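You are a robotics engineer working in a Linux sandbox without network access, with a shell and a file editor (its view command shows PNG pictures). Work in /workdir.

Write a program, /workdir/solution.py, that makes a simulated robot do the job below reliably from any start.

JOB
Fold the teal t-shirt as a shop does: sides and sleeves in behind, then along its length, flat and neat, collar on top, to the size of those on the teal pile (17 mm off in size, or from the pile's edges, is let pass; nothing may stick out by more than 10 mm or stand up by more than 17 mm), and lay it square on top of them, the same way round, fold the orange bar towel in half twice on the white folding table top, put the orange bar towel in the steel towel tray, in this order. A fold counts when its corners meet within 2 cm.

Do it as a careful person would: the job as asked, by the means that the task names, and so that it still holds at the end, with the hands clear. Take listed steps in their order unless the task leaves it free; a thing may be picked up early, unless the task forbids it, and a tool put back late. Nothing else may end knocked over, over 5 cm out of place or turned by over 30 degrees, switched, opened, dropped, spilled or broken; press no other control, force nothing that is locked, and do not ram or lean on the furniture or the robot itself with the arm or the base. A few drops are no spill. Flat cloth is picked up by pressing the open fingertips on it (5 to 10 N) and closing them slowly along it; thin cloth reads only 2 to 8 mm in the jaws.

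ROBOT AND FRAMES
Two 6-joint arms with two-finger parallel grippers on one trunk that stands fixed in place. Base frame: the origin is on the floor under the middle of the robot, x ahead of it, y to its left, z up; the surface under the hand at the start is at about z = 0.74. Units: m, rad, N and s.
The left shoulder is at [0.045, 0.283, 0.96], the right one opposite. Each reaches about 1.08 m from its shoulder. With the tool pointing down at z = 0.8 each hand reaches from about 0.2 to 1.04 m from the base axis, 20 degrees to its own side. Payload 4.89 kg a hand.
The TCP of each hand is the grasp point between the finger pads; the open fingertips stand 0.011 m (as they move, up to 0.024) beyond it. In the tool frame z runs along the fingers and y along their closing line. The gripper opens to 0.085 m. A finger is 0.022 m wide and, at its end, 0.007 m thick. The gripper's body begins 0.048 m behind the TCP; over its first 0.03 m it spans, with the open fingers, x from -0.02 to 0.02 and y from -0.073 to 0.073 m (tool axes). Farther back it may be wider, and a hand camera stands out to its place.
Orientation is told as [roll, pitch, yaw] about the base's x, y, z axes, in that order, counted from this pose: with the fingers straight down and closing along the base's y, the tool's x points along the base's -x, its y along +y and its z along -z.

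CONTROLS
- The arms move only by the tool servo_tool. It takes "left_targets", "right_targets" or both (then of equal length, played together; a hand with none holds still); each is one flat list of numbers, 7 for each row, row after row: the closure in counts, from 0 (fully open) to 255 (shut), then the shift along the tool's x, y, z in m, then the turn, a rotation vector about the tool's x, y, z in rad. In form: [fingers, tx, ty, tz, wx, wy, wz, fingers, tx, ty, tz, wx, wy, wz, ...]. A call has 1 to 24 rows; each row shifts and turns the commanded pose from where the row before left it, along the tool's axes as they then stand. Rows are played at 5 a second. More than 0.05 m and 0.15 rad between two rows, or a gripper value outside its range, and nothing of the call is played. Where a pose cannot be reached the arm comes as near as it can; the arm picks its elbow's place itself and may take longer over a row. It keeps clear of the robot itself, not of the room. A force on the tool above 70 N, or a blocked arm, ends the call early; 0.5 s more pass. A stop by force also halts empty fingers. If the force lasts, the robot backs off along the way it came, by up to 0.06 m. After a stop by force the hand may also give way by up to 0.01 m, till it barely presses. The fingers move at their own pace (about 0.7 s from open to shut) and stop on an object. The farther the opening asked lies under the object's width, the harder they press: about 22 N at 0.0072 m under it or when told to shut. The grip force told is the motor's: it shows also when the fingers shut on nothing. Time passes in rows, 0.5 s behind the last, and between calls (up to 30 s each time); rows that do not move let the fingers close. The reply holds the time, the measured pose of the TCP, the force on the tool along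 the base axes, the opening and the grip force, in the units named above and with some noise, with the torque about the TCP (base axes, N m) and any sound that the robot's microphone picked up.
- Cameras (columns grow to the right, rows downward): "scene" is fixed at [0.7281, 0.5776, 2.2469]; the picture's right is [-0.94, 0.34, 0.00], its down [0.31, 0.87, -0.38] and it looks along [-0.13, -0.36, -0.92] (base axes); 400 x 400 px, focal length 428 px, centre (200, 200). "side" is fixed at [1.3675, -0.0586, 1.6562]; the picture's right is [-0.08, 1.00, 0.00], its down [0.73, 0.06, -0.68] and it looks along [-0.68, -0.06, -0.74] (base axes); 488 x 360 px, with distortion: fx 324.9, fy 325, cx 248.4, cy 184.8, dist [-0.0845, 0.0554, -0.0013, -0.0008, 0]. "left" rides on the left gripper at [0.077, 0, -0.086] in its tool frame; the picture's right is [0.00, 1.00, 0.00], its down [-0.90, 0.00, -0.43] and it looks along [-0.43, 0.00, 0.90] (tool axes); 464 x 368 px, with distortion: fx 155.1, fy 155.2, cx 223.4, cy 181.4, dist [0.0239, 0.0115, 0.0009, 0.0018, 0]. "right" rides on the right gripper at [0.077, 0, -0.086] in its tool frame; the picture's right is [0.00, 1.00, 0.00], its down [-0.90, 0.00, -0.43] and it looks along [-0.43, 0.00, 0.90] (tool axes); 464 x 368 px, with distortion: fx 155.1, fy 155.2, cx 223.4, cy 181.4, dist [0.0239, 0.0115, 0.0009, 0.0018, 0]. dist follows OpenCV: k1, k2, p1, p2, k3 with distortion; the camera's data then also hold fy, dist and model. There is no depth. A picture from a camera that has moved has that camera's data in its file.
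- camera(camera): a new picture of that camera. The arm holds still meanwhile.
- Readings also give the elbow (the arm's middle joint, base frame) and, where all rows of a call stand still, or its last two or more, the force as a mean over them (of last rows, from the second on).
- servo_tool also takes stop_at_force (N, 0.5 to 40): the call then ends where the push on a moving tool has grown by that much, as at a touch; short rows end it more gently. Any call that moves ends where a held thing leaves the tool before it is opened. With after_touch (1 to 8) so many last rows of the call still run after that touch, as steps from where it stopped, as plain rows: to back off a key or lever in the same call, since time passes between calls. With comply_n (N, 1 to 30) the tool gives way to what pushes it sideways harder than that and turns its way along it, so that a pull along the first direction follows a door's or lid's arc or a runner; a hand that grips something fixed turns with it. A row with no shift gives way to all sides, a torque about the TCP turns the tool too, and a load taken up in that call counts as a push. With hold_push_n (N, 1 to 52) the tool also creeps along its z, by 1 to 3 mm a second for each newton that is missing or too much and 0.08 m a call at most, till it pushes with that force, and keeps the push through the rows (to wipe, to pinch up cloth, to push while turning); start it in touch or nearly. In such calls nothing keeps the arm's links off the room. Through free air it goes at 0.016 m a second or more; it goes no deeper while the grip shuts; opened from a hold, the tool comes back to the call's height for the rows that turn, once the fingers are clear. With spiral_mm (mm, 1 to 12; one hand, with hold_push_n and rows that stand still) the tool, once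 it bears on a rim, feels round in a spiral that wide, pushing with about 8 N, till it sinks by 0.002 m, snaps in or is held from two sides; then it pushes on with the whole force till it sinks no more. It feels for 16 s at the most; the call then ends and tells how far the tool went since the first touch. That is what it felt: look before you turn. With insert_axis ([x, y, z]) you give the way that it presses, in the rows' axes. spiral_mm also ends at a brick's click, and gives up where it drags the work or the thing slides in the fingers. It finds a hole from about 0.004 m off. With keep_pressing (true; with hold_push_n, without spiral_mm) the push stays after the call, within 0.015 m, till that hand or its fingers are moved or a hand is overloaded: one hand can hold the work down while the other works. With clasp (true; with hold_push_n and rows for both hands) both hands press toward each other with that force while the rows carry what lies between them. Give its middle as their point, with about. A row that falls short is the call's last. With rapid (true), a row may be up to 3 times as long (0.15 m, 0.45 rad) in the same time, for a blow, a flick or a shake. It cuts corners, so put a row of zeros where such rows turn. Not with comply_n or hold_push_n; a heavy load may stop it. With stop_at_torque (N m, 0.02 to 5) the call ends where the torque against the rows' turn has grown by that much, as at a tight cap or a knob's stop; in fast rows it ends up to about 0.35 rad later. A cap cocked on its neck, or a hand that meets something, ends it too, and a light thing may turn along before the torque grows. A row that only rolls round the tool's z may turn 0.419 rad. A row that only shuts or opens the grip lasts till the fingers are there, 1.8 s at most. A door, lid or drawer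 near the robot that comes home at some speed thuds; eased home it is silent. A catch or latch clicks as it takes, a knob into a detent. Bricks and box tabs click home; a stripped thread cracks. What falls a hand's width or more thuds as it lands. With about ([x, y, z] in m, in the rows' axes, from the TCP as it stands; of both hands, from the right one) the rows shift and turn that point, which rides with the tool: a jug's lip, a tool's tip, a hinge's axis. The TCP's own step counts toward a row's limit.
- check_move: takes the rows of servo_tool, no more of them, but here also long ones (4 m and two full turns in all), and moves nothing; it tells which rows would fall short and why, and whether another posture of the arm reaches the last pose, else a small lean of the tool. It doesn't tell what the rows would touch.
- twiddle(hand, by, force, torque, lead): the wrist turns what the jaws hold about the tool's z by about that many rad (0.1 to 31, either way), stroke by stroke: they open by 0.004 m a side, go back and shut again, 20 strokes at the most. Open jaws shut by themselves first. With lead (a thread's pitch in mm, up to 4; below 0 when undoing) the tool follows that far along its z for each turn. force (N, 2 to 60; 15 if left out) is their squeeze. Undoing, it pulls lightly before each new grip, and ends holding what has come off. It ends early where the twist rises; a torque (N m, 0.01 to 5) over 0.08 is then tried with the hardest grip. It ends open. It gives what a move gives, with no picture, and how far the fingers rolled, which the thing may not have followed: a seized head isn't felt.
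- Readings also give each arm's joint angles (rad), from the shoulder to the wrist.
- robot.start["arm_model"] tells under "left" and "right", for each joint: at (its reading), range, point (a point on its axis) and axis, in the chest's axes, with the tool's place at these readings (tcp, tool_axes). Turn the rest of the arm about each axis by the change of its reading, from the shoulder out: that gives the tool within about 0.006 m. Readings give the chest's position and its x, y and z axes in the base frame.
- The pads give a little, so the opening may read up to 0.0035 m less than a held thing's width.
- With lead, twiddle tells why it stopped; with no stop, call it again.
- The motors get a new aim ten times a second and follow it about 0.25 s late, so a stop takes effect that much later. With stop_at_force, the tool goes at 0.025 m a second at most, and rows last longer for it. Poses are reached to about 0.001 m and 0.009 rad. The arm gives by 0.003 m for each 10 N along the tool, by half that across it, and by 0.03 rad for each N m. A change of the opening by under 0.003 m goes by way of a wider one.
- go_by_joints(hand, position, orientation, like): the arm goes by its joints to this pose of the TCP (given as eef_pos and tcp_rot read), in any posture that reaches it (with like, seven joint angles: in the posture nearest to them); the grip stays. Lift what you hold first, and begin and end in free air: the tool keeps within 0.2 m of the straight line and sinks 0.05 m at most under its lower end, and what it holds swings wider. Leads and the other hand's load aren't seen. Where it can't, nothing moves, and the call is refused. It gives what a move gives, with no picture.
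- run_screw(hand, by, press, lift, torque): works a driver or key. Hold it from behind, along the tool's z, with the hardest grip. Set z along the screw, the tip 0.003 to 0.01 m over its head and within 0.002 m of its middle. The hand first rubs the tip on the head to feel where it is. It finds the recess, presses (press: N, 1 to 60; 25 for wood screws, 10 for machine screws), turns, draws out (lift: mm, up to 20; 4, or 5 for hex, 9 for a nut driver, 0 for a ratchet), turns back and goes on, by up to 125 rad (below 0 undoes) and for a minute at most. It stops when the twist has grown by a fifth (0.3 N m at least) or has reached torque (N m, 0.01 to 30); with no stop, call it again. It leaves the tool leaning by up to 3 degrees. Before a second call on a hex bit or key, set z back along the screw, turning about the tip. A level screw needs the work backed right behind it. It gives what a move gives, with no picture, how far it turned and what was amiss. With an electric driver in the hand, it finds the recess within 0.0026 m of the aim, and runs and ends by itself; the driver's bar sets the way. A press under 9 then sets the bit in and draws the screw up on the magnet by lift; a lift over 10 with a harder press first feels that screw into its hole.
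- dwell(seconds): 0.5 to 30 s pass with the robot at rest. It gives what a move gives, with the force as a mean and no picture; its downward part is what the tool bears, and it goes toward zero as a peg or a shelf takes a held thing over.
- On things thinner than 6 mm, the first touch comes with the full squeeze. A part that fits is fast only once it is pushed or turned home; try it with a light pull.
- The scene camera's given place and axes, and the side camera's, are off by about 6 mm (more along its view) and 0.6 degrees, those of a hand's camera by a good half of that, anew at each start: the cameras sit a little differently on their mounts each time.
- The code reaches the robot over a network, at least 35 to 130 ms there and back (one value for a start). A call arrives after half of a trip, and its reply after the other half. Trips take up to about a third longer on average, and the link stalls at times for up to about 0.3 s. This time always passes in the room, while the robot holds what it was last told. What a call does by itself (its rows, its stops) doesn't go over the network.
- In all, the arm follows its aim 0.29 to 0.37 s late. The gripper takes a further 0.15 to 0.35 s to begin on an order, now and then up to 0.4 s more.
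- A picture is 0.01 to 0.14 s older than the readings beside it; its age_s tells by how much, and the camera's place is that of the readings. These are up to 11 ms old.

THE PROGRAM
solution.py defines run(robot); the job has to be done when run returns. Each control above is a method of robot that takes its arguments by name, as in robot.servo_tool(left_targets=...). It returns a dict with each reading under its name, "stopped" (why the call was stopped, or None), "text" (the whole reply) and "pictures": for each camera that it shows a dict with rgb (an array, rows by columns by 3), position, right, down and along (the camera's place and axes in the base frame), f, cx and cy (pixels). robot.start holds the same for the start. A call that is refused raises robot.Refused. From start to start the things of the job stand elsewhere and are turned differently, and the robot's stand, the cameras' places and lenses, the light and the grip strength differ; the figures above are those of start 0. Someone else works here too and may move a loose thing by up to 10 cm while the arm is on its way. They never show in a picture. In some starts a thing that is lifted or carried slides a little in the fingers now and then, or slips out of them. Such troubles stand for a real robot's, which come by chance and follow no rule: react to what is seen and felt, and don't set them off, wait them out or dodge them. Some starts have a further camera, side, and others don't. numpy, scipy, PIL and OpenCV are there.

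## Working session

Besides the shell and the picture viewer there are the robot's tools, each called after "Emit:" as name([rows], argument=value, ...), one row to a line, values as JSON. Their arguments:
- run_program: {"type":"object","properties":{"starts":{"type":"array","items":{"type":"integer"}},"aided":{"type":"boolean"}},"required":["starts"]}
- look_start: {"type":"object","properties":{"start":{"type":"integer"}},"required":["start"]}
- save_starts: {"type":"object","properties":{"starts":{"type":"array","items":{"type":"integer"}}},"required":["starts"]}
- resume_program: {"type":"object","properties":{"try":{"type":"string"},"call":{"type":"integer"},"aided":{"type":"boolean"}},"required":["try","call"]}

Start 0 reads:
time: 0.0
left_eef_pos: [0.6194, 0.2222, 0.9865]
left_tcp_rot: [0.0, 0.0, 0.0]
left_wrist_force: [-0.3, 0.0, 0.3]
left_moment: [0.02, 0.01, 0.01]
left_grip_width: 0.085
left_grip_force: 0.1
left_joint angles: [0.112, 0.269, 0.0, 1.672, 1.941, 1.571, 0.113]
left_elbow: [0.1715, 0.4017, 1.3699]
right_eef_pos: [0.641, -0.2994, 1.0396]
right_tcp_rot: [0.0, 0.0, 0.0]
right_wrist_force: [-0.1, -0.1, -0.9]
right_moment: [0.04, 0.02, -0.06]
right_grip_width: 0.0852
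right_grip_force: 0.0
right_joint angles: [-0.023, 0.23, 0.0, 1.578, 1.808, 1.571, -0.024]
right_elbow: [0.1553, -0.4168, 1.3707]
chest position: [-0.0, -0.0001, 0.96]
chest axes: [[1.0, 0.0004, 0.0], [-0.0004, 1.0, 0.0], [0.0, 0.0, 1.0]]
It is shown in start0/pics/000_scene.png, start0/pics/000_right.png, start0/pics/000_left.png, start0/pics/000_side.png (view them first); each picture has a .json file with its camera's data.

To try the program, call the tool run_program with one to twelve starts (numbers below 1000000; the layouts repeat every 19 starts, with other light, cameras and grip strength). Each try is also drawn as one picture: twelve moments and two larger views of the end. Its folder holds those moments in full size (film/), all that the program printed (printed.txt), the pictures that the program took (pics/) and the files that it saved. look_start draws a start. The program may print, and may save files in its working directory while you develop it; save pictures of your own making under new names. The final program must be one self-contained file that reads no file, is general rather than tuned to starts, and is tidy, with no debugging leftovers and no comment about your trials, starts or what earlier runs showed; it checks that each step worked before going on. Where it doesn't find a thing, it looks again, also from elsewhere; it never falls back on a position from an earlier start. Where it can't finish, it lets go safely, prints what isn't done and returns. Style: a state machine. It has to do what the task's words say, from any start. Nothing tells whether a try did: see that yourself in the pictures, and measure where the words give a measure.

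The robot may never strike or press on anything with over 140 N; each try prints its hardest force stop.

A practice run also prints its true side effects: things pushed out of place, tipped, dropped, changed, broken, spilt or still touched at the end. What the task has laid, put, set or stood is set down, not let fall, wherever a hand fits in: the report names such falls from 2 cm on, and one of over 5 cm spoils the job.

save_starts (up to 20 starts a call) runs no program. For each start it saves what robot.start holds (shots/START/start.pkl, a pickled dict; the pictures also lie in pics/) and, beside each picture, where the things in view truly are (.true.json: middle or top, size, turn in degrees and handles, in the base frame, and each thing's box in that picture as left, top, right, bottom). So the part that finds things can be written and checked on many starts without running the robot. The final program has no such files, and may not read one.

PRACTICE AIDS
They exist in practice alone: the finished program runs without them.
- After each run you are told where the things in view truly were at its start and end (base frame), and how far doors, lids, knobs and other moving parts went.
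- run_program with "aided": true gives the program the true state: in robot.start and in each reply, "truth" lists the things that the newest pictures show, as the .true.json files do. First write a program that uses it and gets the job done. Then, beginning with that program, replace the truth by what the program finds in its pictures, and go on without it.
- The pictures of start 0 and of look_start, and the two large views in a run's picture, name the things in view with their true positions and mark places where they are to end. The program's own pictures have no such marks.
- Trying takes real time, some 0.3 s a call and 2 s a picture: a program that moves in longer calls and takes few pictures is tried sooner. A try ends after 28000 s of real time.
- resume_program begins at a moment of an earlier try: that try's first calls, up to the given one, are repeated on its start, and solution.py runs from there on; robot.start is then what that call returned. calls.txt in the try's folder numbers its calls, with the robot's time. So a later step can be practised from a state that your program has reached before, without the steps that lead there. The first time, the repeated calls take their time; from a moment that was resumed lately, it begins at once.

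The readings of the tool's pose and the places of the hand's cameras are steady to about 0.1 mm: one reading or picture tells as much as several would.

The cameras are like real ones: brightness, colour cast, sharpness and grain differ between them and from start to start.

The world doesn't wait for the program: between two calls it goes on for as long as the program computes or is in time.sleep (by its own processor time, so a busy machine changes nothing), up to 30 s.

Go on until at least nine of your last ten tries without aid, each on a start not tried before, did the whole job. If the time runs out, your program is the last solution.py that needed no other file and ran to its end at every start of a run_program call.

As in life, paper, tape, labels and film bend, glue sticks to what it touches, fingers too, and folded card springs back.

```bash
cd /workdir; ls -laR . | head -50; nproc; free -g; python3 -c "import numpy, scipy, cv2, PIL; print(numpy.__version__, scipy.__version__, cv2.__version__, PIL.__version__)"; python3 --version
```

```text
.:
total 16
drwxr-xr-x  4 agent agent 4096 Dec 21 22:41 .
drwxr-xr-x 22 root  root  4096 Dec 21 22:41 ..
drwxr-xr-x  2 agent agent 4096 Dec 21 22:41 pics
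drwxr-xr-x  3 agent agent 4096 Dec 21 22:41 start0

./pics:
total 8
drwxr-xr-x 2 agent agent 4096 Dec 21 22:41 .
drwxr-xr-x 4 agent agent 4096 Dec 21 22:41 ..

./start0:
total 12
drwxr-xr-x 3 agent agent 4096 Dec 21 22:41 .
drwxr-xr-x 4 agent agent 4096 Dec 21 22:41 ..
drwxr-xr-x 2 agent agent 4096 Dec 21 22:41 pics

./start0/pics:
total 880
drwxr-xr-x 2 agent agent   4096 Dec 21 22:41 .
drwxr-xr-x 3 agent agent   4096 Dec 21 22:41 ..
-rw-r--r-- 1 agent agent    273 Jan  1  1970 000_left.json
-rw-r--r-- 1 agent agent 206589 Jan  1  1970 000_left.png
-rw-r--r-- 1 agent agent    274 Jan  1  1970 000_right.json
-rw-r--r-- 1 agent agent 189689 Jan  1  1970 000_right.png
-rw-r--r-- 1 agent agent    196 Jan  1  1970 000_scene.json
-rw-r--r-- 1 agent agent 239531 Jan  1  1970 000_scene.png
-rw-r--r-- 1 agent agent    279 Jan  1  1970 000_side.json
-rw-r--r-- 1 agent agent 229595 Jan  1  1970 000_side.png
2
               total        used        free      shared  buff/cache   available
Mem:               3           0           3           0           0           3
Swap:              0           0           0
2.3.5 1.16.1 4.12.0 12.3.0
Python 3.13.15
```

View /workdir/start0/pics/000_scene.png

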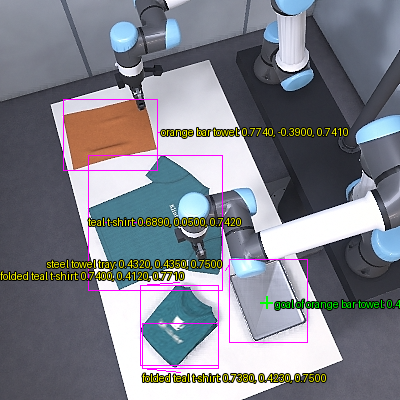

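View /workdir/start0/pics/000_side.png

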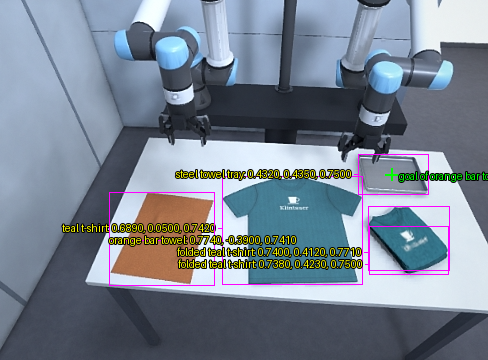

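View /workdir/start0/pics/000_left.png

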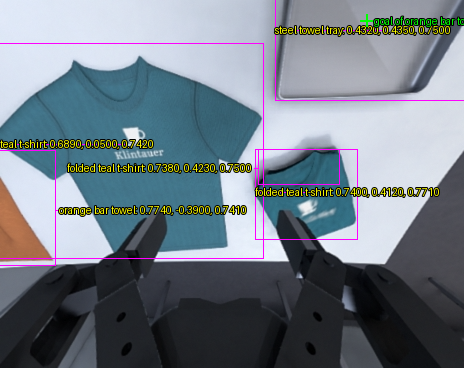

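View /workdir/start0/pics/000_right.png

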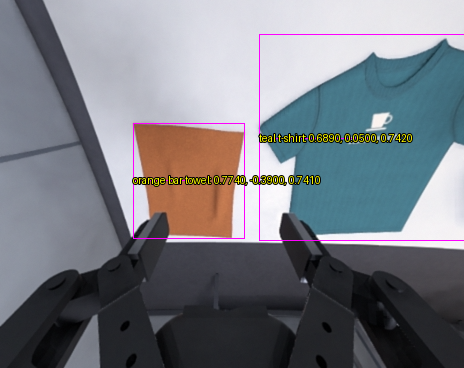

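Emit:
save_starts(starts=[0,1,2,3,4,5,6,7,8,9,10,11,12,13,14,15,16,17,18])

```text
shots/0: start.pkl, pics/000_scene.true.json, pics/000_right.true.json, pics/000_left.true.json, pics/000_side.true.json
shots/1: start.pkl, pics/000_scene.true.json, pics/000_right.true.json, pics/000_left.true.json, pics/000_side.true.json
shots/2: start.pkl, pics/000_scene.true.json, pics/000_right.true.json, pics/000_left.true.json, pics/000_side.true.json
shots/3: start.pkl, pics/000_scene.true.json, pics/000_right.true.json, pics/000_left.true.json, pics/000_side.true.json
shots/4: start.pkl, pics/000_scene.true.json, pics/000_right.true.json, pics/000_left.true.json, pics/000_side.true.json
shots/5: start.pkl, pics/000_scene.true.json, pics/000_right.true.json, pics/000_left.true.json, pics/000_side.true.json
shots/6: start.pkl, pics/000_scene.true.json, pics/000_right.true.json, pics/000_left.true.json, pics/000_side.true.json
shots/7: start.pkl, pics/000_scene.true.json, pics/000_right.true.json, pics/000_left.true.json, pics/000_side.true.json
shots/8: start.pkl, pics/000_scene.true.json, pics/000_right.true.json, pics/000_left.true.json, pics/000_side.true.json
shots/9: start.pkl, pics/000_scene.true.json, pics/000_right.true.json, pics/000_left.true.json, pics/000_side.true.json
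shots/10: start.pkl, pics/000_scene.true.json, pics/000_right.true.json, pics/000_left.true.json, pics/000_side.true.json
shots/11: start.pkl, pics/000_scene.true.json, pics/000_right.true.json, pics/000_left.true.json, pics/000_side.true.json
shots/12: start.pkl, pics/000_scene.true.json, pics/000_right.true.json, pics/000_left.true.json, pics/000_side.true.json
shots/13: start.pkl, pics/000_scene.true.json, pics/000_right.true.json, pics/000_left.true.json, pics/000_side.true.json
shots/14: start.pkl, pics/000_scene.true.json, pics/000_right.true.json, pics/000_left.true.json, pics/000_side.true.json
shots/15: start.pkl, pics/000_scene.true.json, pics/000_right.true.json, pics/000_left.true.json, pics/000_side.true.json
shots/16: start.pkl, pics/000_scene.true.json, pics/000_right.true.json, pics/000_left.true.json, pics/000_side.true.json
shots/17: start.pkl, pics/000_scene.true.json, pics/000_right.true.json, pics/000_left.true.json, pics/000_side.true.json
shots/18: start.pkl, pics/000_scene.true.json, pics/000_right.true.json, pics/000_left.true.json, pics/000_side.true.json
```

```bash
cd /workdir; cat start0/pics/*.json; echo; ls -R shots | head -40
```

```text
{"position": [0.5427, 0.2224, 1.0722], "right": [0.0002, 1.0, -0.0016], "down": [0.9021, 0.0005, 0.4315], "along": [0.4315, -0.0015, -0.9021], "f": 155.1, "cx": 223.4, "cy": 181.4, "fy": 155.2, "dist": [0.0239, 0.0115, 0.0009, 0.0018, 0], "model": "radial", "age_s": 0.086}{"position": [0.5643, -0.2992, 1.1255], "right": [0.0005, 1.0, -0.0013], "down": [0.9021, 0.0002, 0.4315], "along": [0.4315, -0.0014, -0.9021], "f": 155.1, "cx": 223.4, "cy": 181.4, "fy": 155.2, "dist": [0.0239, 0.0115, 0.0009, 0.0018, 0], "model": "radial", "age_s": 0.099}{"position": [0.7281, 0.5776, 2.2469], "right": [-0.9415, 0.337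, 0.0], "down": [0.3116, 0.8706, -0.3808], "along": [-0.1283, -0.3585, -0.9247], "f": 427.8, "cx": 200.0, "cy": 200.0, "age_s": 0.09}{"position": [1.3675, -0.0586, 1.6562], "right": [-0.0821, 0.9966, 0.0], "down": [0.7332, 0.0604, -0.6773], "along": [-0.6751, -0.0556, -0.7357], "f": 324.9, "cx": 248.4, "cy": 184.8, "fy": 325.0, "dist": [-0.0845, 0.0554, -0.0013, -0.0008, 0], "model": "radial", "age_s": 0.099}
shots:
0
1
10
11
12
13
14
15
16
17
18
2
3
4
5
6
7
8
9

shots/0:
pics
start.pkl

shots/0/pics:
000_left.json
000_left.png
000_left.true.json
000_right.json
000_right.png
000_right.true.json
000_scene.json
000_scene.png
000_scene.true.json
000_side.json
000_side.png
000_side.true.json

shots/1:
```

```bash
cd /workdir; cat shots/0/pics/000_scene.true.json; echo; python3 -c "
import pickle
d=pickle.load(open('shots/0/start.pkl','rb'))
for k,v in d.items():
    if k=='pictures':
        for c,p in v.items(): print(c,{a:(b if a!='rgb' else b.shape) for a,b in p.items()})
    else: print(k,':',v)
"
```

```text
{"time_s": 0.0, "things": [{"name": "teal t-shirt", "centre": [0.689, 0.05, 0.742], "corners": [[0.552, 0.291, 0.743], [0.597, -0.212, 0.743], [0.934, -0.096, 0.742], [0.905, 0.236, 0.742]], "top_z": 0.748, "box": [88, 155, 222, 290]}, {"name": "orange bar towel", "centre": [0.774, -0.39, 0.741], "corners": [[0.598, -0.507, 0.742], [0.933, -0.529, 0.741], [0.949, -0.271, 0.741], [0.615, -0.251, 0.742]], "top_z": 0.75, "box": [63, 99, 157, 170]}, {"name": "white folding table top", "top": [0.62, 0.05, 0.74], "size": [1.29, 0.69], "yaw": 90.0}, {"name": "towel tray", "top": [0.432, 0.435, 0.744], "size": [0.229, 0.189], "yaw": -90.0}, {"name": "folded teal t-shirt", "centre": [0.74, 0.412, 0.771], "size": [0.189, 0.229, 0.021], "yaw": 119.0, "tilt": 0, "foot_top_z":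 [0.761, 0.782], "box": [140, 285, 218, 365]}, {"name": "folded teal t-shirt", "centre": [0.738, 0.423, 0.75], "size": [0.189, 0.229, 0.021], "yaw": 116.0, "tilt": 0, "foot_top_z": [0.738, 0.762], "box": [142, 323, 218, 368]}, {"name": "steel towel tray", "centre": [0.432, 0.435, 0.75], "size": [0.235, 0.195, 0.02], "yaw": -90.0, "tilt": 0, "foot_top_z": [0.74, 0.76], "box": [229, 259, 307, 342]}]}
stopped : None
text : time: 0.0
left_eef_pos: [0.6194, 0.2222, 0.9865]
left_tcp_rot: [0.0, 0.0, 0.0]
left_wrist_force: [-0.3, 0.0, 0.3]
left_moment: [0.02, 0.01, 0.01]
left_grip_width: 0.085
left_grip_force: 0.1
left_joint angles: [0.112, 0.269, 0.0, 1.672, 1.941, 1.571, 0.113]
left_elbow: [0.1715, 0.4017, 1.3699]
right_eef_pos: [0.641, -0.2994, 1.0396]
right_tcp_rot: [0.0, 0.0, 0.0]
right_wrist_force: [-0.1, -0.1, -0.9]
right_moment: [0.04, 0.02, -0.06]
right_grip_width: 0.0852
right_grip_force: 0.0
right_joint angles: [-0.023, 0.23, 0.0, 1.578, 1.808, 1.571, -0.024]
right_elbow: [0.1553, -0.4168, 1.3707]
chest position: [-0.0, -0.0001, 0.96]
chest axes: [[1.0, 0.0004, 0.0], [-0.0004, 1.0, 0.0], [0.0, 0.0, 1.0]]
time : 0.0
left_eef_pos : [0.6194, 0.2222, 0.9865]
left_tcp_rot : [0.0, 0.0, 0.0]
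left_wrist_force : [-0.3, 0.0, 0.3]
left_moment : [0.02, 0.01, 0.01]
left_grip_width : 0.085
left_grip_force : 0.1
left_joint angles : [0.112, 0.269, 0.0, 1.672, 1.941, 1.571, 0.113]
left_elbow : [0.1715, 0.4017, 1.3699]
right_eef_pos : [0.641, -0.2994, 1.0396]
right_tcp_rot : [0.0, 0.0, 0.0]
right_wrist_force : [-0.1, -0.1, -0.9]
right_moment : [0.04, 0.02, -0.06]
right_grip_width : 0.0852
right_grip_force : 0.0
right_joint angles : [-0.023, 0.23, 0.0, 1.578, 1.808, 1.571, -0.024]
right_elbow : [0.1553, -0.4168, 1.3707]
chest position : [-0.0, -0.0001, 0.96]
chest axes : [[1.0, 0.0004, 0.0], [-0.0004, 1.0, 0.0], [0.0, 0.0, 1.0]]
scene {'position': array([0.7281, 0.5776, 2.2469]), 'right': array([-0.9415,  0.337 ,  0.    ]), 'down': array([ 0.3116,  0.8706, -0.3808]), 'along': array([-0.1283, -0.3585, -0.9247]), 'f': 427.8, 'cx': 200.0, 'cy': 200.0, 'age_s': 0.09, 'rgb': (400, 400, 3)}
right {'position': array([ 0.5643, -0.2992,  1.1255]), 'right': array([ 5.0e-04,  1.0e+00, -1.3e-03]), 'down': array([9.021e-01, 2.000e-04, 4.315e-01]), 'along': array([ 0.4315, -0.0014, -0.9021]), 'f': 155.1, 'cx': 223.4, 'cy': 181.4, 'fy': 155.2, 'dist': array([0.0239, 0.0115, 0.0009, 0.0018, 0.    ]), 'model': 'radial', 'age_s': 0.099, 'rgb': (368, 464, 3)}
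left {'position': array([0.5427, 0.2224, 1.0722]), 'right': array([ 2.0e-04,  1.0e+00, -1.6e-03]), 'down': array([9.021e-01, 5.000e-04, 4.315e-01]), 'along': array([ 0.4315, -0.0015, -0.9021]), 'f': 155.1, 'cx': 223.4, 'cy': 181.4, 'fy': 155.2, 'dist': array([0.0239, 0.0115, 0.0009, 0.0018, 0.    ]), 'model': 'radial', 'age_s': 0.086, 'rgb': (368, 464, 3)}
side {'position': array([ 1.3675, -0.0586,  1.6562]), 'right': array([-0.0821,  0.9966,  0.    ]), 'down': array([ 0.7332,  0.0604, -0.6773]), 'along': array([-0.6751, -0.0556, -0.7357]), 'f': 324.9, 'cx': 248.4, 'cy': 184.8, 'fy': 325.0, 'dist': array([-0.0845,  0.0554, -0.0013, -0.0008,  0.    ]), 'model': 'radial', 'age_s': 0.099, 'rgb': (360, 488, 3)}
arm_model : {'left': {'at': [0.1124, 0.26808, 0.0, 1.67168, 1.93993, 1.5708, 0.11275], 'range': [[-2.96706, 2.96706], [-1.65806, 1.95477], [0.0, 0.0], [0.03491, 2.86234], [-1.15192, 4.76475], [-2.96706, 2.96706], [-3.05433, 3.05433]], 'point': [[0.06, 0.42, 0.0], [0.0445, 0.2829, 0.0], [0.0445, 0.2829, 0.0], [0.1711, 0.4004, 0.4098], [0.5344, 0.3594, 0.2684], [0.5202, 0.2332, 0.2684], [0.6196, 0.222, 0.1684]], 'axis': [[0.0, 0.0, -1.0], [0.1121, 0.9937, 0.0], [0.0, 0.0, 0.0], [0.1121, 0.9937, 0.0], [-0.1121, -0.9937, 0.0], [0.9937, -0.1121, 0.0001], [-0.0001, 0.0001, 1.0]], 'slides': [False, False, False, False, False, False, False], 'tcp': [0.6196, 0.222, 0.0264], 'tool_axes': [[-1.0, -0.0004, -0.0001], [-0.0004, 1.0, -0.0001], [0.0001, -0.0001, -1.0]]}, 'right': {'at': [-0.02321, 0.23038, 0.0, 1.57743, 1.80799, 1.57097, -0.02374], 'range': [[-2.96706, 2.96706], [-1.65806, 1.95477], [0.0, 0.0], [0.03491, 2.86234], [-1.15192, 4.76475], [-2.96706, 2.96706], [-3.05433, 3.05433]], 'point': [[0.06, -0.42, 0.0], [0.0632, -0.282, 0.0], [0.0632, -0.282, 0.0], [0.1572, -0.4153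, 0.4138], [0.5381, -0.4241, 0.3217], [0.5411, -0.2972, 0.3217], [0.641, -0.2995, 0.2217]], 'axis': [[0.0, 0.0, 1.0], [0.0233, 0.9997, 0.0], [0.0, 0.0, 0.0], [0.0233, 0.9997, 0.0], [-0.0233, -0.9997, 0.0], [-0.9997, 0.0233, -0.0001], [0.0001, -0.0001, -1.0]], 'slides': [False, False, False, False, False, False, False], 'tcp': [0.6411, -0.2995, 0.0797], 'tool_axes': [[-1.0, -0.0004, -0.0001], [-0.0004, 1.0, -0.0001], [0.0001, -0.0001, -1.0]]}}
```

```bash
cd /workdir; python3 -c "
import json,glob,pickle
for s in range(19):
    d=pickle.load(open(f'shots/{s}/start.pkl','rb'))
    print(s, list(d['pictures'].keys()), d['left_eef_pos'], d['right_eef_pos'], d['chest position'] if 'chest position' in d else '')
    t=json.load(open(f'shots/{s}/pics/000_scene.true.json'))
    for o in (t if isinstance(t,list) else t.get('things',t)):
        print('   ',{k:v for k,v in o.items() if k not in ('box',)})
"
```

```text
0 ['scene', 'right', 'left', 'side'] [0.6194, 0.2222, 0.9865] [0.641, -0.2994, 1.0396] [-0.0, -0.0001, 0.96]
    {'name': 'teal t-shirt', 'centre': [0.689, 0.05, 0.742], 'corners': [[0.552, 0.291, 0.743], [0.597, -0.212, 0.743], [0.934, -0.096, 0.742], [0.905, 0.236, 0.742]], 'top_z': 0.748}
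    {'name': 'orange bar towel', 'centre': [0.774, -0.39, 0.741], 'corners': [[0.598, -0.507, 0.742], [0.933, -0.529, 0.741], [0.949, -0.271, 0.741], [0.615, -0.251, 0.742]], 'top_z': 0.75}
    {'name': 'white folding table top', 'top': [0.62, 0.05, 0.74], 'size': [1.29, 0.69], 'yaw': 90.0}
    {'name': 'towel tray', 'top': [0.432, 0.435, 0.744], 'size': [0.229, 0.189], 'yaw': -90.0}
    {'name': 'folded teal t-shirt', 'centre': [0.74, 0.412, 0.771], 'size': [0.189, 0.229, 0.021], 'yaw': 119.0, 'tilt': 0, 'foot_top_z': [0.761, 0.782]}
    {'name': 'folded teal t-shirt', 'centre': [0.738, 0.423, 0.75], 'size': [0.189, 0.229, 0.021], 'yaw': 116.0, 'tilt': 0, 'foot_top_z': [0.738, 0.762]}
    {'name': 'steel towel tray', 'centre': [0.432, 0.435, 0.75], 'size': [0.235, 0.195, 0.02], 'yaw': -90.0, 'tilt': 0, 'foot_top_z': [0.74, 0.76]}
1 ['scene', 'right', 'left', 'side'] [0.5286, 0.2931, 1.0676] [0.5459, -0.1274, 1.0118] [0.0, 0.0001, 0.9599]
    {'name': 'teal t-shirt', 'centre': [0.661, -0.05, 0.742], 'corners': [[0.798, -0.291, 0.743], [0.754, 0.212, 0.743], [0.416, 0.096, 0.742], [0.445, -0.236, 0.742]], 'top_z': 0.748}
    {'name': 'orange bar towel', 'centre': [0.619, 0.413, 0.741], 'corners': [[0.801, 0.307, 0.742], [0.769, 0.562, 0.742], [0.435, 0.519, 0.741], [0.47, 0.263, 0.741]], 'top_z': 0.751}
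    {'name': 'white folding table top', 'top': [0.73, -0.05, 0.74], 'size': [1.29, 0.69], 'yaw': -90.0}
    {'name': 'towel tray', 'top': [0.885, -0.49, 0.744], 'size': [0.229, 0.189], 'yaw': 56.0}
    {'name': 'folded teal t-shirt', 'centre': [0.581, -0.372, 0.771], 'size': [0.189, 0.229, 0.021], 'yaw': -100.0, 'tilt': 0, 'foot_top_z': [0.761, 0.782]}
    {'name': 'folded teal t-shirt', 'centre': [0.577, -0.384, 0.75], 'size': [0.189, 0.229, 0.021], 'yaw': -103.0, 'tilt': 0, 'foot_top_z': [0.738, 0.762]}
2 ['scene', 'right', 'left', 'side'] [0.6355, 0.0978, 0.9861] [0.5794, -0.4606, 0.9755] [0.0002, -0.0001, 0.9599]
    {'name': 'teal t-shirt', 'centre': [0.739, -0.05, 0.742], 'corners': [[0.602, 0.191, 0.743], [0.647, -0.312, 0.743], [0.984, -0.196, 0.742], [0.955, 0.136, 0.742]], 'top_z': 0.748}
    {'name': 'orange bar towel', 'centre': [0.785, -0.514, 0.741], 'corners': [[0.6, -0.617, 0.742], [0.932, -0.666, 0.741], [0.969, -0.41, 0.741], [0.639, -0.362, 0.742]], 'top_z': 0.75}
    {'name': 'white folding table top', 'top': [0.67, -0.05, 0.74], 'size': [1.29, 0.69], 'yaw': 90.0}
    {'name': 'towel tray', 'top': [0.543, 0.374, 0.744], 'size': [0.229, 0.189], 'yaw': 8.0}
    {'name': 'folded teal t-shirt', 'centre': [0.834, 0.295, 0.771], 'size': [0.189, 0.229, 0.021], 'yaw': 94.0, 'tilt': 0, 'foot_top_z': [0.761, 0.782]}
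    {'name': 'folded teal t-shirt', 'centre': [0.832, 0.301, 0.75], 'size': [0.189, 0.229, 0.021], 'yaw': 92.0, 'tilt': 0, 'foot_top_z': [0.738, 0.762]}
    {'name': 'steel towel tray', 'centre': [0.543, 0.374, 0.75], 'size': [0.235, 0.195, 0.02], 'yaw': 8.0, 'tilt': 0, 'foot_top_z': [0.74, 0.76]}
3 ['scene', 'right', 'left', 'side'] [0.5499, 0.1078, 1.0254] [0.5509, -0.315, 1.0623] [0.0, 0.0001, 0.9602]
    {'name': 'teal t-shirt', 'centre': [0.689, -0.001, 0.742], 'corners': [[0.552, 0.241, 0.743], [0.596, -0.262, 0.743], [0.934, -0.146, 0.742], [0.905, 0.186, 0.742]], 'top_z': 0.748}
    {'name': 'orange bar towel', 'centre': [0.755, -0.452, 0.741], 'corners': [[0.578, -0.566, 0.742], [0.912, -0.595, 0.741], [0.934, -0.337, 0.741], [0.6, -0.31, 0.742]], 'top_z': 0.75}
    {'name': 'white folding table top', 'top': [0.62, 0.0, 0.74], 'size': [1.29, 0.69], 'yaw': 90.0}
    {'name': 'towel tray', 'top': [0.516, 0.42, 0.744], 'size': [0.229, 0.189], 'yaw': 166.0}
    {'name': 'steel towel tray', 'centre': [0.516, 0.42, 0.75], 'size': [0.235, 0.195, 0.02], 'yaw': 166.0, 'tilt': 0, 'foot_top_z': [0.74, 0.76]}
4 ['scene', 'right', 'left', 'side'] [0.53, 0.1828, 1.0473] [0.6025, -0.327, 1.0009] [-0.0, -0.0001, 0.9601]
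    {'name': 'teal t-shirt', 'centre': [0.639, 0.1, 0.742], 'corners': [[0.502, 0.341, 0.743], [0.547, -0.162, 0.743], [0.884, -0.046, 0.742], [0.855, 0.286, 0.742]], 'top_z': 0.748}
    {'name': 'orange bar towel', 'centre': [0.689, -0.357, 0.741], 'corners': [[0.507, -0.464, 0.742], [0.84, -0.505, 0.741], [0.87, -0.249, 0.741], [0.539, -0.209, 0.742]], 'top_z': 0.751}
    {'name': 'white folding table top', 'top': [0.57, 0.1, 0.74], 'size': [1.29, 0.69], 'yaw': 90.0}
    {'name': 'towel tray', 'top': [0.428, 0.576, 0.744], 'size': [0.229, 0.189], 'yaw': 92.0}
    {'name': 'folded teal t-shirt', 'centre': [0.697, 0.438, 0.771], 'size': [0.189, 0.229, 0.021], 'yaw': 79.0, 'tilt': 0, 'foot_top_z': [0.761, 0.782]}
    {'name': 'folded teal t-shirt', 'centre': [0.7, 0.449, 0.75], 'size': [0.189, 0.229, 0.021], 'yaw': 76.0, 'tilt': 0, 'foot_top_z': [0.738, 0.762]}
5 ['scene', 'right', 'left', 'side'] [0.6007, 0.3323, 1.0722] [0.5489, -0.1124, 1.0541] [0.0, 0.0, 0.96]
    {'name': 'teal t-shirt', 'centre': [0.661, -0.05, 0.742], 'corners': [[0.798, -0.291, 0.743], [0.754, 0.212, 0.743], [0.416, 0.096, 0.742], [0.445, -0.236, 0.742]], 'top_z': 0.748}
    {'name': 'orange bar towel', 'centre': [0.595, 0.401, 0.741], 'corners': [[0.766, 0.278, 0.742], [0.758, 0.535, 0.742], [0.422, 0.524, 0.741], [0.432, 0.266, 0.741]], 'top_z': 0.751}
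    {'name': 'white folding table top', 'top': [0.73, -0.05, 0.74], 'size': [1.29, 0.69], 'yaw': -90.0}
    {'name': 'towel tray', 'top': [0.915, -0.502, 0.744], 'size': [0.229, 0.189], 'yaw': -8.0}
    {'name': 'folded teal t-shirt', 'centre': [0.569, -0.418, 0.771], 'size': [0.189, 0.229, 0.021], 'yaw': -104.0, 'tilt': 0, 'foot_top_z': [0.761, 0.782]}
    {'name': 'folded teal t-shirt', 'centre': [0.565, -0.428, 0.75], 'size': [0.189, 0.229, 0.021], 'yaw': -106.0, 'tilt': 0, 'foot_top_z': [0.738, 0.762]}
6 ['scene', 'right', 'left', 'side'] [0.5426, 0.141, 0.9846] [0.599, -0.3413, 1.0155] [0.0, 0.0001, 0.9601]
    {'name': 'teal t-shirt', 'centre': [0.689, 0.05, 0.742], 'corners': [[0.552, 0.291, 0.743], [0.597, -0.212, 0.743], [0.934, -0.096, 0.742], [0.905, 0.236, 0.742]], 'top_z': 0.748}
    {'name': 'orange bar towel', 'centre': [0.761, -0.377, 0.741], 'corners': [[0.597, -0.245, 0.742], [0.59, -0.502, 0.742], [0.926, -0.51, 0.741], [0.93, -0.251, 0.741]], 'top_z': 0.751}
    {'name': 'white folding table top', 'top': [0.62, 0.05, 0.74], 'size': [1.29, 0.69], 'yaw': 90.0}
    {'name': 'towel tray', 'top': [0.437, 0.504, 0.744], 'size': [0.229, 0.189], 'yaw': 108.0}
    {'name': 'folded teal t-shirt', 'centre': [0.774, 0.404, 0.771], 'size': [0.189, 0.229, 0.021], 'yaw': 82.0, 'tilt': 0, 'foot_top_z': [0.761, 0.782]}
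    {'name': 'folded teal t-shirt', 'centre': [0.777, 0.418, 0.75], 'size': [0.189, 0.229, 0.021], 'yaw': 80.0, 'tilt': 0, 'foot_top_z': [0.738, 0.762]}
    {'name': 'steel towel tray', 'centre': [0.437, 0.504, 0.75], 'size': [0.235, 0.195, 0.02], 'yaw': 108.0, 'tilt': 0, 'foot_top_z': [0.74, 0.76]}
7 ['scene', 'right', 'left', 'side'] [0.6968, 0.3403, 1.0292] [0.54, -0.1503, 1.0505] [-0.0001, -0.0, 0.9602]
    {'name': 'teal t-shirt', 'centre': [0.661, -0.05, 0.742], 'corners': [[0.798, -0.291, 0.743], [0.754, 0.212, 0.743], [0.416, 0.096, 0.742], [0.445, -0.236, 0.742]], 'top_z': 0.748}
    {'name': 'orange bar towel', 'centre': [0.634, 0.403, 0.741], 'corners': [[0.812, 0.291, 0.742], [0.788, 0.547, 0.742], [0.454, 0.515, 0.741], [0.48, 0.258, 0.741]], 'top_z': 0.751}
    {'name': 'white folding table top', 'top': [0.73, -0.05, 0.74], 'size': [1.29, 0.69], 'yaw': -90.0}
    {'name': 'towel tray', 'top': [0.846, -0.523, 0.744], 'size': [0.229, 0.189], 'yaw': 116.0}
    {'name': 'folded teal t-shirt', 'centre': [0.549, -0.399, 0.771], 'size': [0.189, 0.229, 0.021], 'yaw': -81.0, 'tilt': 0, 'foot_top_z': [0.761, 0.782]}
    {'name': 'folded teal t-shirt', 'centre': [0.551, -0.402, 0.75], 'size': [0.189, 0.229, 0.021], 'yaw': -84.0, 'tilt': 0, 'foot_top_z': [0.738, 0.762]}
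8 ['scene', 'right', 'left', 'side'] [0.5361, 0.1636, 1.0798] [0.5992, -0.4607, 1.0327] [-0.0, -0.0, 0.96]
    {'name': 'teal t-shirt', 'centre': [0.639, 0.0, 0.742], 'corners': [[0.502, 0.241, 0.743], [0.547, -0.262, 0.743], [0.884, -0.146, 0.742], [0.855, 0.186, 0.742]], 'top_z': 0.748}
    {'name': 'orange bar towel', 'centre': [0.68, -0.456, 0.741], 'corners': [[0.502, -0.344, 0.742], [0.526, -0.6, 0.742], [0.86, -0.568, 0.741], [0.835, -0.311, 0.741]], 'top_z': 0.751}
    {'name': 'white folding table top', 'top': [0.57, 0.0, 0.74], 'size': [1.29, 0.69], 'yaw': 90.0}
    {'name': 'towel tray', 'top': [0.426, 0.453, 0.744], 'size': [0.229, 0.189], 'yaw': -144.0}
    {'name': 'folded teal t-shirt', 'centre': [0.738, 0.384, 0.771], 'size': [0.189, 0.229, 0.021], 'yaw': 106.0, 'tilt': 0, 'foot_top_z': [0.761, 0.782]}
    {'name': 'folded teal t-shirt', 'centre': [0.736, 0.386, 0.75], 'size': [0.189, 0.229, 0.021], 'yaw': 103.0, 'tilt': 0, 'foot_top_z': [0.738, 0.762]}
9 ['scene', 'right', 'left', 'side'] [0.5716, 0.1692, 1.0178] [0.6392, -0.3503, 1.0093] [-0.0002, 0.0001, 0.9598]
    {'name': 'teal t-shirt', 'centre': [0.689, 0.1, 0.742], 'corners': [[0.552, 0.341, 0.743], [0.597, -0.162, 0.743], [0.934, -0.046, 0.742], [0.905, 0.286, 0.742]], 'top_z': 0.748}
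    {'name': 'orange bar towel', 'centre': [0.746, -0.328, 0.741], 'corners': [[0.575, -0.451, 0.742], [0.911, -0.462, 0.741], [0.917, -0.203, 0.741], [0.584, -0.194, 0.742]], 'top_z': 0.751}
    {'name': 'white folding table top', 'top': [0.62, 0.1, 0.74], 'size': [1.29, 0.69], 'yaw': 90.0}
    {'name': 'towel tray', 'top': [0.491, 0.531, 0.744], 'size': [0.229, 0.189], 'yaw': -64.0}
    {'name': 'folded teal t-shirt', 'centre': [0.779, 0.421, 0.771], 'size': [0.189, 0.229, 0.021], 'yaw': 92.0, 'tilt': 0, 'foot_top_z': [0.761, 0.782]}
    {'name': 'folded teal t-shirt', 'centre': [0.779, 0.429, 0.75], 'size': [0.189, 0.229, 0.021], 'yaw': 90.0, 'tilt': 0, 'foot_top_z': [0.738, 0.762]}
10 ['scene', 'right', 'left', 'side'] [0.5643, 0.2755, 1.0209] [0.6532, -0.1813, 1.0193] [0.0002, 0.0, 0.9602]
    {'name': 'teal t-shirt', 'centre': [0.661, -0.05, 0.742], 'corners': [[0.798, -0.291, 0.743], [0.754, 0.212, 0.743], [0.416, 0.096, 0.742], [0.445, -0.236, 0.742]], 'top_z': 0.748}
    {'name': 'orange bar towel', 'centre': [0.637, 0.411, 0.741], 'corners': [[0.821, 0.309, 0.742], [0.783, 0.563, 0.742], [0.451, 0.513, 0.741], [0.491, 0.258, 0.741]], 'top_z': 0.751}
    {'name': 'white folding table top', 'top': [0.73, -0.05, 0.74], 'size': [1.29, 0.69], 'yaw': -90.0}
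    {'name': 'towel tray', 'top': [0.906, -0.454, 0.744], 'size': [0.229, 0.189], 'yaw': 64.0}
    {'name': 'folded teal t-shirt', 'centre': [0.565, -0.38, 0.771], 'size': [0.189, 0.229, 0.021], 'yaw': -75.0, 'tilt': 0, 'foot_top_z': [0.761, 0.782]}
    {'name': 'folded teal t-shirt', 'centre': [0.567, -0.383, 0.75], 'size': [0.189, 0.229, 0.021], 'yaw': -77.0, 'tilt': 0, 'foot_top_z': [0.738, 0.762]}
11 ['scene', 'right', 'left', 'side'] [0.5542, 0.0834, 1.0693] [0.4849, -0.3416, 1.0681] [0.0, -0.0002, 0.9601]
    {'name': 'teal t-shirt', 'centre': [0.689, -0.05, 0.742], 'corners': [[0.552, 0.191, 0.743], [0.597, -0.312, 0.743], [0.934, -0.196, 0.742], [0.905, 0.136, 0.742]], 'top_z': 0.748}
    {'name': 'orange bar towel', 'centre': [0.759, -0.492, 0.741], 'corners': [[0.574, -0.595, 0.742], [0.906, -0.644, 0.741], [0.942, -0.388, 0.741], [0.612, -0.341, 0.742]], 'top_z': 0.751}
    {'name': 'white folding table top', 'top': [0.62, -0.05, 0.74], 'size': [1.29, 0.69], 'yaw': 90.0}
    {'name': 'towel tray', 'top': [0.499, 0.361, 0.744], 'size': [0.229, 0.189], 'yaw': -139.0}
    {'name': 'folded teal t-shirt', 'centre': [0.801, 0.272, 0.771], 'size': [0.189, 0.229, 0.021], 'yaw': 87.0, 'tilt': 0, 'foot_top_z': [0.761, 0.782]}
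    {'name': 'steel towel tray', 'centre': [0.499, 0.361, 0.75], 'size': [0.235, 0.195, 0.02], 'yaw': -139.0, 'tilt': 0, 'foot_top_z': [0.74, 0.76]}
12 ['scene', 'right', 'left', 'side'] [0.6594, 0.2435, 1.0094] [0.6172, -0.3752, 1.0655] [-0.0002, -0.0001, 0.9599]
    {'name': 'teal t-shirt', 'centre': [0.639, 0.05, 0.742], 'corners': [[0.502, 0.291, 0.743], [0.547, -0.212, 0.743], [0.884, -0.096, 0.742], [0.855, 0.236, 0.742]], 'top_z': 0.748}
    {'name': 'orange bar towel', 'centre': [0.684, -0.429, 0.741], 'corners': [[0.52, -0.296, 0.742], [0.513, -0.553, 0.742], [0.849, -0.562, 0.741], [0.854, -0.303, 0.741]], 'top_z': 0.751}
    {'name': 'white folding table top', 'top': [0.57, 0.05, 0.74], 'size': [1.29, 0.69], 'yaw': 90.0}
    {'name': 'towel tray', 'top': [0.419, 0.468, 0.744], 'size': [0.229, 0.189], 'yaw': 23.0}
    {'name': 'folded teal t-shirt', 'centre': [0.732, 0.397, 0.771], 'size': [0.189, 0.229, 0.021], 'yaw': 88.0, 'tilt': 0, 'foot_top_z': [0.761, 0.782]}
    {'name': 'folded teal t-shirt', 'centre': [0.733, 0.407, 0.75], 'size': [0.189, 0.229, 0.021], 'yaw': 86.0, 'tilt': 0, 'foot_top_z': [0.738, 0.762]}
    {'name': 'steel towel tray', 'centre': [0.419, 0.468, 0.75], 'size': [0.235, 0.195, 0.02], 'yaw': 23.0, 'tilt': 0, 'foot_top_z': [0.74, 0.76]}
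13 ['scene', 'right', 'left', 'side'] [0.6021, 0.2139, 0.9742] [0.6157, -0.3063, 1.0064] [0.0001, 0.0001, 0.96]
    {'name': 'teal t-shirt', 'centre': [0.689, 0.1, 0.742], 'corners': [[0.552, 0.341, 0.743], [0.597, -0.162, 0.743], [0.934, -0.046, 0.742], [0.905, 0.286, 0.742]], 'top_z': 0.748}
    {'name': 'orange bar towel', 'centre': [0.77, -0.373, 0.741], 'corners': [[0.605, -0.241, 0.742], [0.599, -0.498, 0.742], [0.935, -0.505, 0.741], [0.939, -0.247, 0.741]], 'top_z': 0.751}
    {'name': 'white folding table top', 'top': [0.62, 0.1, 0.74], 'size': [1.29, 0.69], 'yaw': 90.0}
    {'name': 'towel tray', 'top': [0.503, 0.538, 0.744], 'size': [0.229, 0.189], 'yaw': 88.0}
    {'name': 'folded teal t-shirt', 'centre': [0.76, 0.492, 0.771], 'size': [0.189, 0.229, 0.021], 'yaw': 90.0, 'tilt': 0, 'foot_top_z': [0.761, 0.782]}
    {'name': 'folded teal t-shirt', 'centre': [0.761, 0.502, 0.75], 'size': [0.189, 0.229, 0.021], 'yaw': 87.0, 'tilt': 0, 'foot_top_z': [0.738, 0.762]}
    {'name': 'steel towel tray', 'centre': [0.503, 0.538, 0.75], 'size': [0.235, 0.195, 0.02], 'yaw': 88.0, 'tilt': 0, 'foot_top_z': [0.74, 0.76]}
14 ['scene', 'right', 'left', 'side'] [0.6327, 0.1781, 0.9738] [0.6485, -0.4296, 0.9962] [-0.0, 0.0001, 0.9599]
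    {'name': 'teal t-shirt', 'centre': [0.739, -0.001, 0.742], 'corners': [[0.602, 0.241, 0.743], [0.646, -0.262, 0.743], [0.984, -0.146, 0.742], [0.955, 0.186, 0.742]], 'top_z': 0.748}
    {'name': 'orange bar towel', 'centre': [0.775, -0.437, 0.741], 'corners': [[0.589, -0.536, 0.742], [0.92, -0.592, 0.741], [0.962, -0.337, 0.741], [0.633, -0.283, 0.742]], 'top_z': 0.751}
    {'name': 'white folding table top', 'top': [0.67, 0.0, 0.74], 'size': [1.29, 0.69], 'yaw': 90.0}
    {'name': 'towel tray', 'top': [0.553, 0.425, 0.744], 'size': [0.229, 0.189], 'yaw': 3.0}
    {'name': 'folded teal t-shirt', 'centre': [0.873, 0.297, 0.771], 'size': [0.189, 0.229, 0.021], 'yaw': 91.0, 'tilt': 0, 'foot_top_z': [0.761, 0.782]}
    {'name': 'steel towel tray', 'centre': [0.553, 0.425, 0.75], 'size': [0.235, 0.195, 0.02], 'yaw': 3.0, 'tilt': 0, 'foot_top_z': [0.74, 0.76]}
    {'name': 'folded teal t-shirt', 'centre': [0.874, 0.306, 0.75], 'size': [0.189, 0.229, 0.021], 'yaw': 88.0, 'tilt': 0, 'foot_top_z': [0.738, 0.762]}
15 ['scene', 'right', 'left', 'side'] [0.5506, 0.1044, 1.0233] [0.5458, -0.3418, 1.0389] [0.0, -0.0001, 0.96]
    {'name': 'teal t-shirt', 'centre': [0.689, -0.001, 0.742], 'corners': [[0.552, 0.241, 0.743], [0.596, -0.262, 0.743], [0.934, -0.146, 0.742], [0.905, 0.186, 0.742]], 'top_z': 0.748}
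    {'name': 'orange bar towel', 'centre': [0.736, -0.471, 0.741], 'corners': [[0.557, -0.583, 0.742], [0.891, -0.616, 0.741], [0.915, -0.359, 0.741], [0.583, -0.327, 0.742]], 'top_z': 0.751}
    {'name': 'white folding table top', 'top': [0.62, 0.0, 0.74], 'size': [1.29, 0.69], 'yaw': 90.0}
    {'name': 'towel tray', 'top': [0.555, 0.437, 0.744], 'size': [0.229, 0.189], 'yaw': -81.0}
    {'name': 'steel towel tray', 'centre': [0.555, 0.437, 0.75], 'size': [0.235, 0.195, 0.02], 'yaw': -81.0, 'tilt': 0, 'foot_top_z': [0.74, 0.76]}
    {'name': 'folded teal t-shirt', 'centre': [0.817, 0.343, 0.771], 'size': [0.189, 0.229, 0.021], 'yaw': 89.0, 'tilt': 0, 'foot_top_z': [0.761, 0.782]}
16 ['scene', 'right', 'left', 'side'] [0.6564, 0.1745, 1.0434] [0.5508, -0.2549, 1.0302] [-0.0001, -0.0001, 0.96]
    {'name': 'teal t-shirt', 'centre': [0.689, 0.099, 0.742], 'corners': [[0.552, 0.341, 0.743], [0.596, -0.162, 0.743], [0.934, -0.046, 0.742], [0.905, 0.286, 0.742]], 'top_z': 0.748}
    {'name': 'orange bar towel', 'centre': [0.759, -0.352, 0.741], 'corners': [[0.579, -0.244, 0.742], [0.608, -0.5, 0.742], [0.942, -0.46, 0.741], [0.91, -0.204, 0.741]], 'top_z': 0.751}
    {'name': 'white folding table top', 'top': [0.62, 0.1, 0.74], 'size': [1.29, 0.69], 'yaw': 90.0}
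    {'name': 'towel tray', 'top': [0.45, 0.551, 0.744], 'size': [0.229, 0.189], 'yaw': 95.0}
    {'name': 'folded teal t-shirt', 'centre': [0.78, 0.473, 0.771], 'size': [0.189, 0.229, 0.021], 'yaw': 92.0, 'tilt': 0, 'foot_top_z': [0.761, 0.782]}
    {'name': 'folded teal t-shirt', 'centre': [0.78, 0.481, 0.75], 'size': [0.189, 0.229, 0.021], 'yaw': 90.0, 'tilt': 0, 'foot_top_z': [0.738, 0.762]}
17 ['scene', 'right', 'left', 'side'] [0.6159, 0.1883, 1.0744] [0.6305, -0.4858, 0.9837] [-0.0, 0.0, 0.96]
    {'name': 'teal t-shirt', 'centre': [0.689, 0.0, 0.742], 'corners': [[0.552, 0.241, 0.743], [0.597, -0.262, 0.743], [0.934, -0.146, 0.742], [0.905, 0.186, 0.742]], 'top_z': 0.748}
    {'name': 'orange bar towel', 'centre': [0.748, -0.466, 0.741], 'corners': [[0.563, -0.366, 0.742], [0.603, -0.62, 0.742], [0.935, -0.566, 0.741], [0.892, -0.312, 0.741]], 'top_z': 0.751}
    {'name': 'white folding table top', 'top': [0.62, 0.0, 0.74], 'size': [1.29, 0.69], 'yaw': 90.0}
    {'name': 'towel tray', 'top': [0.506, 0.403, 0.744], 'size': [0.229, 0.189], 'yaw': -175.0}
    {'name': 'folded teal t-shirt', 'centre': [0.813, 0.322, 0.771], 'size': [0.189, 0.229, 0.021], 'yaw': 91.0, 'tilt': 0, 'foot_top_z': [0.761, 0.782]}
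    {'name': 'folded teal t-shirt', 'centre': [0.814, 0.33, 0.75], 'size': [0.189, 0.229, 0.021], 'yaw': 88.0, 'tilt': 0, 'foot_top_z': [0.738, 0.762]}
    {'name': 'steel towel tray', 'centre': [0.506, 0.403, 0.75], 'size': [0.235, 0.195, 0.02], 'yaw': -175.0, 'tilt': 0, 'foot_top_z': [0.74, 0.76]}
18 ['scene', 'right', 'left', 'side'] [0.5484, 0.1154, 0.9989] [0.5274, -0.2713, 1.0356] [-0.0001, 0.0001, 0.96]
    {'name': 'teal t-shirt', 'centre': [0.639, 0.049, 0.742], 'corners': [[0.502, 0.291, 0.743], [0.546, -0.212, 0.743], [0.884, -0.096, 0.742], [0.855, 0.236, 0.742]], 'top_z': 0.748}
    {'name': 'orange bar towel', 'centre': [0.681, -0.423, 0.741], 'corners': [[0.512, -0.299, 0.742], [0.517, -0.556, 0.742], [0.853, -0.548, 0.741], [0.845, -0.29, 0.741]], 'top_z': 0.751}
    {'name': 'white folding table top', 'top': [0.57, 0.05, 0.74], 'size': [1.29, 0.69], 'yaw': 90.0}
    {'name': 'towel tray', 'top': [0.425, 0.44, 0.744], 'size': [0.229, 0.189], 'yaw': 177.0}
    {'name': 'folded teal t-shirt', 'centre': [0.729, 0.379, 0.771], 'size': [0.189, 0.229, 0.021], 'yaw': 109.0, 'tilt': 0, 'foot_top_z': [0.761, 0.782]}
    {'name': 'folded teal t-shirt', 'centre': [0.726, 0.385, 0.75], 'size': [0.189, 0.229, 0.021], 'yaw': 107.0, 'tilt': 0, 'foot_top_z': [0.738, 0.762]}
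    {'name': 'steel towel tray', 'centre': [0.425, 0.44, 0.75], 'size': [0.235, 0.195, 0.02], 'yaw': 177.0, 'tilt': 0, 'foot_top_z': [0.74, 0.76]}
```

```bash
cd /workdir; mkdir -p dev; python3 -c "
import pickle, numpy as np, cv2
for cam,name in (('scene','sc'),('side','sd')):
    ims=[]
    for s in range(19):
        d=pickle.load(open(f'shots/{s}/start.pkl','rb'))
        im=d['pictures'][cam]['rgb'].copy()
        im=cv2.resize(im,(400,int(400*im.shape[0]/im.shape[1])))
        im=cv2.resize(im,(400,400 if cam=='scene' else 300))
        cv2.putText(im,str(s),(5,25),0,1,(255,0,0),2)
        ims.append(im)
        p=d['pictures'][cam]; print(s,cam,p['rgb'].shape,p['position'],p['f'])
    ims.append(np.zeros_like(ims[0]))
    M=np.vstack([np.hstack(ims[i*5:i*5+5]) for i in range(4)])
    cv2.imwrite(f'dev/all_{name}.png',M[...,::-1])
for s in range(19):
    d=pickle.load(open(f'shots/{s}/start.pkl','rb'))
    p=d['pictures']['left']; print(s,p['rgb'].shape,p['f'],p['cx'],p['cy'],p.get('dist'),p.get('model'),np.round(p['position']-np.array(d['left_eef_pos']),4),p['along'])
"
```

```text
0 scene (400, 400, 3) [0.7281 0.5776 2.2469] 427.8
1 scene (400, 400, 3) [ 0.8994 -0.3208  2.0264] 281.1
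2 scene (400, 400, 3) [ 1.0492 -0.0157  2.3028] 371.2
3 scene (400, 400, 3) [0.7188 0.0494 2.0021] 388.7
4 scene (400, 400, 3) [ 0.9874 -0.0356  2.3084] 447.6
5 scene (400, 400, 3) [0.894  0.2335 2.0143] 350.9
6 scene (400, 400, 3) [0.8092 0.1599 2.0212] 265.4
7 scene (400, 400, 3) [0.6443 0.0146 2.0861] 285.9
8 scene (400, 400, 3) [ 0.9038 -0.1202  1.9705] 322.4
9 scene (400, 400, 3) [0.707  0.1846 2.0209] 280.5
10 scene (400, 400, 3) [0.6915 0.044  2.0757] 292.5
11 scene (400, 400, 3) [0.8813 0.2762 1.9328] 278.9
12 scene (400, 400, 3) [ 0.5771 -0.0777  2.0182] 295.4
13 scene (400, 400, 3) [ 0.9415 -0.0395  1.9533] 324.4
14 scene (400, 400, 3) [0.8736 0.2956 2.3052] 379.5
15 scene (400, 400, 3) [0.9299 0.0409 1.9659] 272.2
16 scene (400, 400, 3) [0.7017 0.2241 2.0253] 274.3
17 scene (400, 400, 3) [ 0.1936 -0.1148  1.9176] 282.3
18 scene (400, 400, 3) [0.9445 0.1549 1.9093] 270.5
0 side (360, 488, 3) [ 1.3675 -0.0586  1.6562] 324.9
1 side (360, 488, 3) [1.159  0.763  1.5319] 304.6
2 side (360, 488, 3) [1.1497 0.3215 1.8095] 293.5
3 side (360, 488, 3) [ 1.4358 -0.257   1.5744] 343.5
4 side (360, 488, 3) [1.4169 0.1678 1.6036] 300.9
5 side (360, 488, 3) [ 1.0852 -0.8586  1.6229] 254.5
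6 side (360, 488, 3) [ 1.3175 -0.0212  1.7577] 319.4
7 side (360, 488, 3) [ 1.2495 -0.174   1.8754] 359.8
8 side (360, 488, 3) [1.4644 0.2465 1.5067] 299.9
9 side (360, 488, 3) [ 1.1572 -0.358   1.7496] 303.0
10 side (360, 488, 3) [1.4238 0.1607 1.7204] 315.0
11 side (360, 488, 3) [ 1.3454 -0.4771  1.6002] 329.0
12 side (360, 488, 3) [0.9374 0.6538 1.7522] 320.6
13 side (360, 488, 3) [ 1.4811 -0.2901  1.4387] 371.5
14 side (360, 488, 3) [ 1.3846 -0.3259  1.6527] 371.6
15 side (360, 488, 3) [ 0.9469 -1.1329  1.7402] 394.9
16 side (360, 488, 3) [ 1.4599 -0.1791  1.5319] 347.1
17 side (360, 488, 3) [ 1.5159 -0.0844  2.0123] 445.1
18 side (360, 488, 3) [ 1.6457 -0.2229  1.7832] 445.1
0 (368, 464, 3) 155.1 223.4 181.4 [0.0239 0.0115 0.0009 0.0018 0.    ] radial [-0.0767  0.0002  0.0857] [ 0.4315 -0.0015 -0.9021]
1 (368, 464, 3) 155.1 223.4 181.4 [0.0239 0.0115 0.0009 0.0018 0.    ] radial [-0.0767 -0.0003  0.0858] [ 4.316e-01  5.000e-04 -9.020e-01]
2 (368, 464, 3) 155.1 223.4 181.4 [0.0239 0.0115 0.0009 0.0018 0.    ] radial [-0.0769  0.      0.0857] [ 0.4296 -0.     -0.903 ]
3 (368, 464, 3) 155.1 223.4 181.4 [0.0239 0.0115 0.0009 0.0018 0.    ] radial [-0.0767  0.      0.0854] [ 4.312e-01  2.000e-04 -9.023e-01]
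4 (368, 464, 3) 155.1 223.4 181.4 [0.0239 0.0115 0.0009 0.0018 0.    ] radial [-0.0771 -0.0003  0.0853] [ 0.4295 -0.     -0.9031]
5 (368, 464, 3) 155.1 223.4 181.4 [0.0239 0.0115 0.0009 0.0018 0.    ] radial [-0.077  -0.0001  0.0852] [ 0.4305  0.     -0.9025]
6 (368, 464, 3) 155.1 223.4 181.4 [0.0239 0.0115 0.0009 0.0018 0.    ] radial [-0.0768 -0.0002  0.0858] [ 0.4305  0.0013 -0.9026]
7 (368, 464, 3) 155.1 223.4 181.4 [0.0239 0.0115 0.0009 0.0018 0.    ] radial [-0.0771 -0.0002  0.0854] [ 4.307e-01 -7.000e-04 -9.025e-01]
8 (368, 464, 3) 155.1 223.4 181.4 [0.0239 0.0115 0.0009 0.0018 0.    ] radial [-0.0769 -0.0002  0.0859] [ 4.303e-01 -1.000e-04 -9.027e-01]
9 (368, 464, 3) 155.1 223.4 181.4 [0.0239 0.0115 0.0009 0.0018 0.    ] radial [-0.0769 -0.0003  0.0853] [ 4.304e-01  2.000e-04 -9.026e-01]
10 (368, 464, 3) 155.1 223.4 181.4 [0.0239 0.0115 0.0009 0.0018 0.    ] radial [-0.0769  0.      0.0857] [ 0.4296 -0.0013 -0.9031]
11 (368, 464, 3) 155.1 223.4 181.4 [0.0239 0.0115 0.0009 0.0018 0.    ] radial [-0.0768 -0.0001  0.0855] [ 4.308e-01  9.000e-04 -9.025e-01]
12 (368, 464, 3) 155.1 223.4 181.4 [0.0239 0.0115 0.0009 0.0018 0.    ] radial [-0.0767 -0.0004  0.0857] [ 0.4305  0.0012 -0.9025]
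13 (368, 464, 3) 155.1 223.4 181.4 [0.0239 0.0115 0.0009 0.0018 0.    ] radial [-0.0765 -0.0003  0.0857] [ 4.290e-01 -7.000e-04 -9.033e-01]
14 (368, 464, 3) 155.1 223.4 181.4 [0.0239 0.0115 0.0009 0.0018 0.    ] radial [-0.0768  0.0003  0.0858] [ 4.309e-01 -1.000e-04 -9.024e-01]
15 (368, 464, 3) 155.1 223.4 181.4 [0.0239 0.0115 0.0009 0.0018 0.    ] radial [-0.0768  0.0002  0.0858] [ 4.301e-01 -7.000e-04 -9.028e-01]
16 (368, 464, 3) 155.1 223.4 181.4 [0.0239 0.0115 0.0009 0.0018 0.    ] radial [-0.0769  0.0002  0.0853] [ 0.4314 -0.0015 -0.9022]
17 (368, 464, 3) 155.1 223.4 181.4 [0.0239 0.0115 0.0009 0.0018 0.    ] radial [-0.0769 -0.0002  0.0857] [ 4.295e-01  6.000e-04 -9.031e-01]
18 (368, 464, 3) 155.1 223.4 181.4 [0.0239 0.0115 0.0009 0.0018 0.    ] radial [-0.0768  0.0001  0.0858] [ 4.297e-01 -2.000e-04 -9.029e-01]
```

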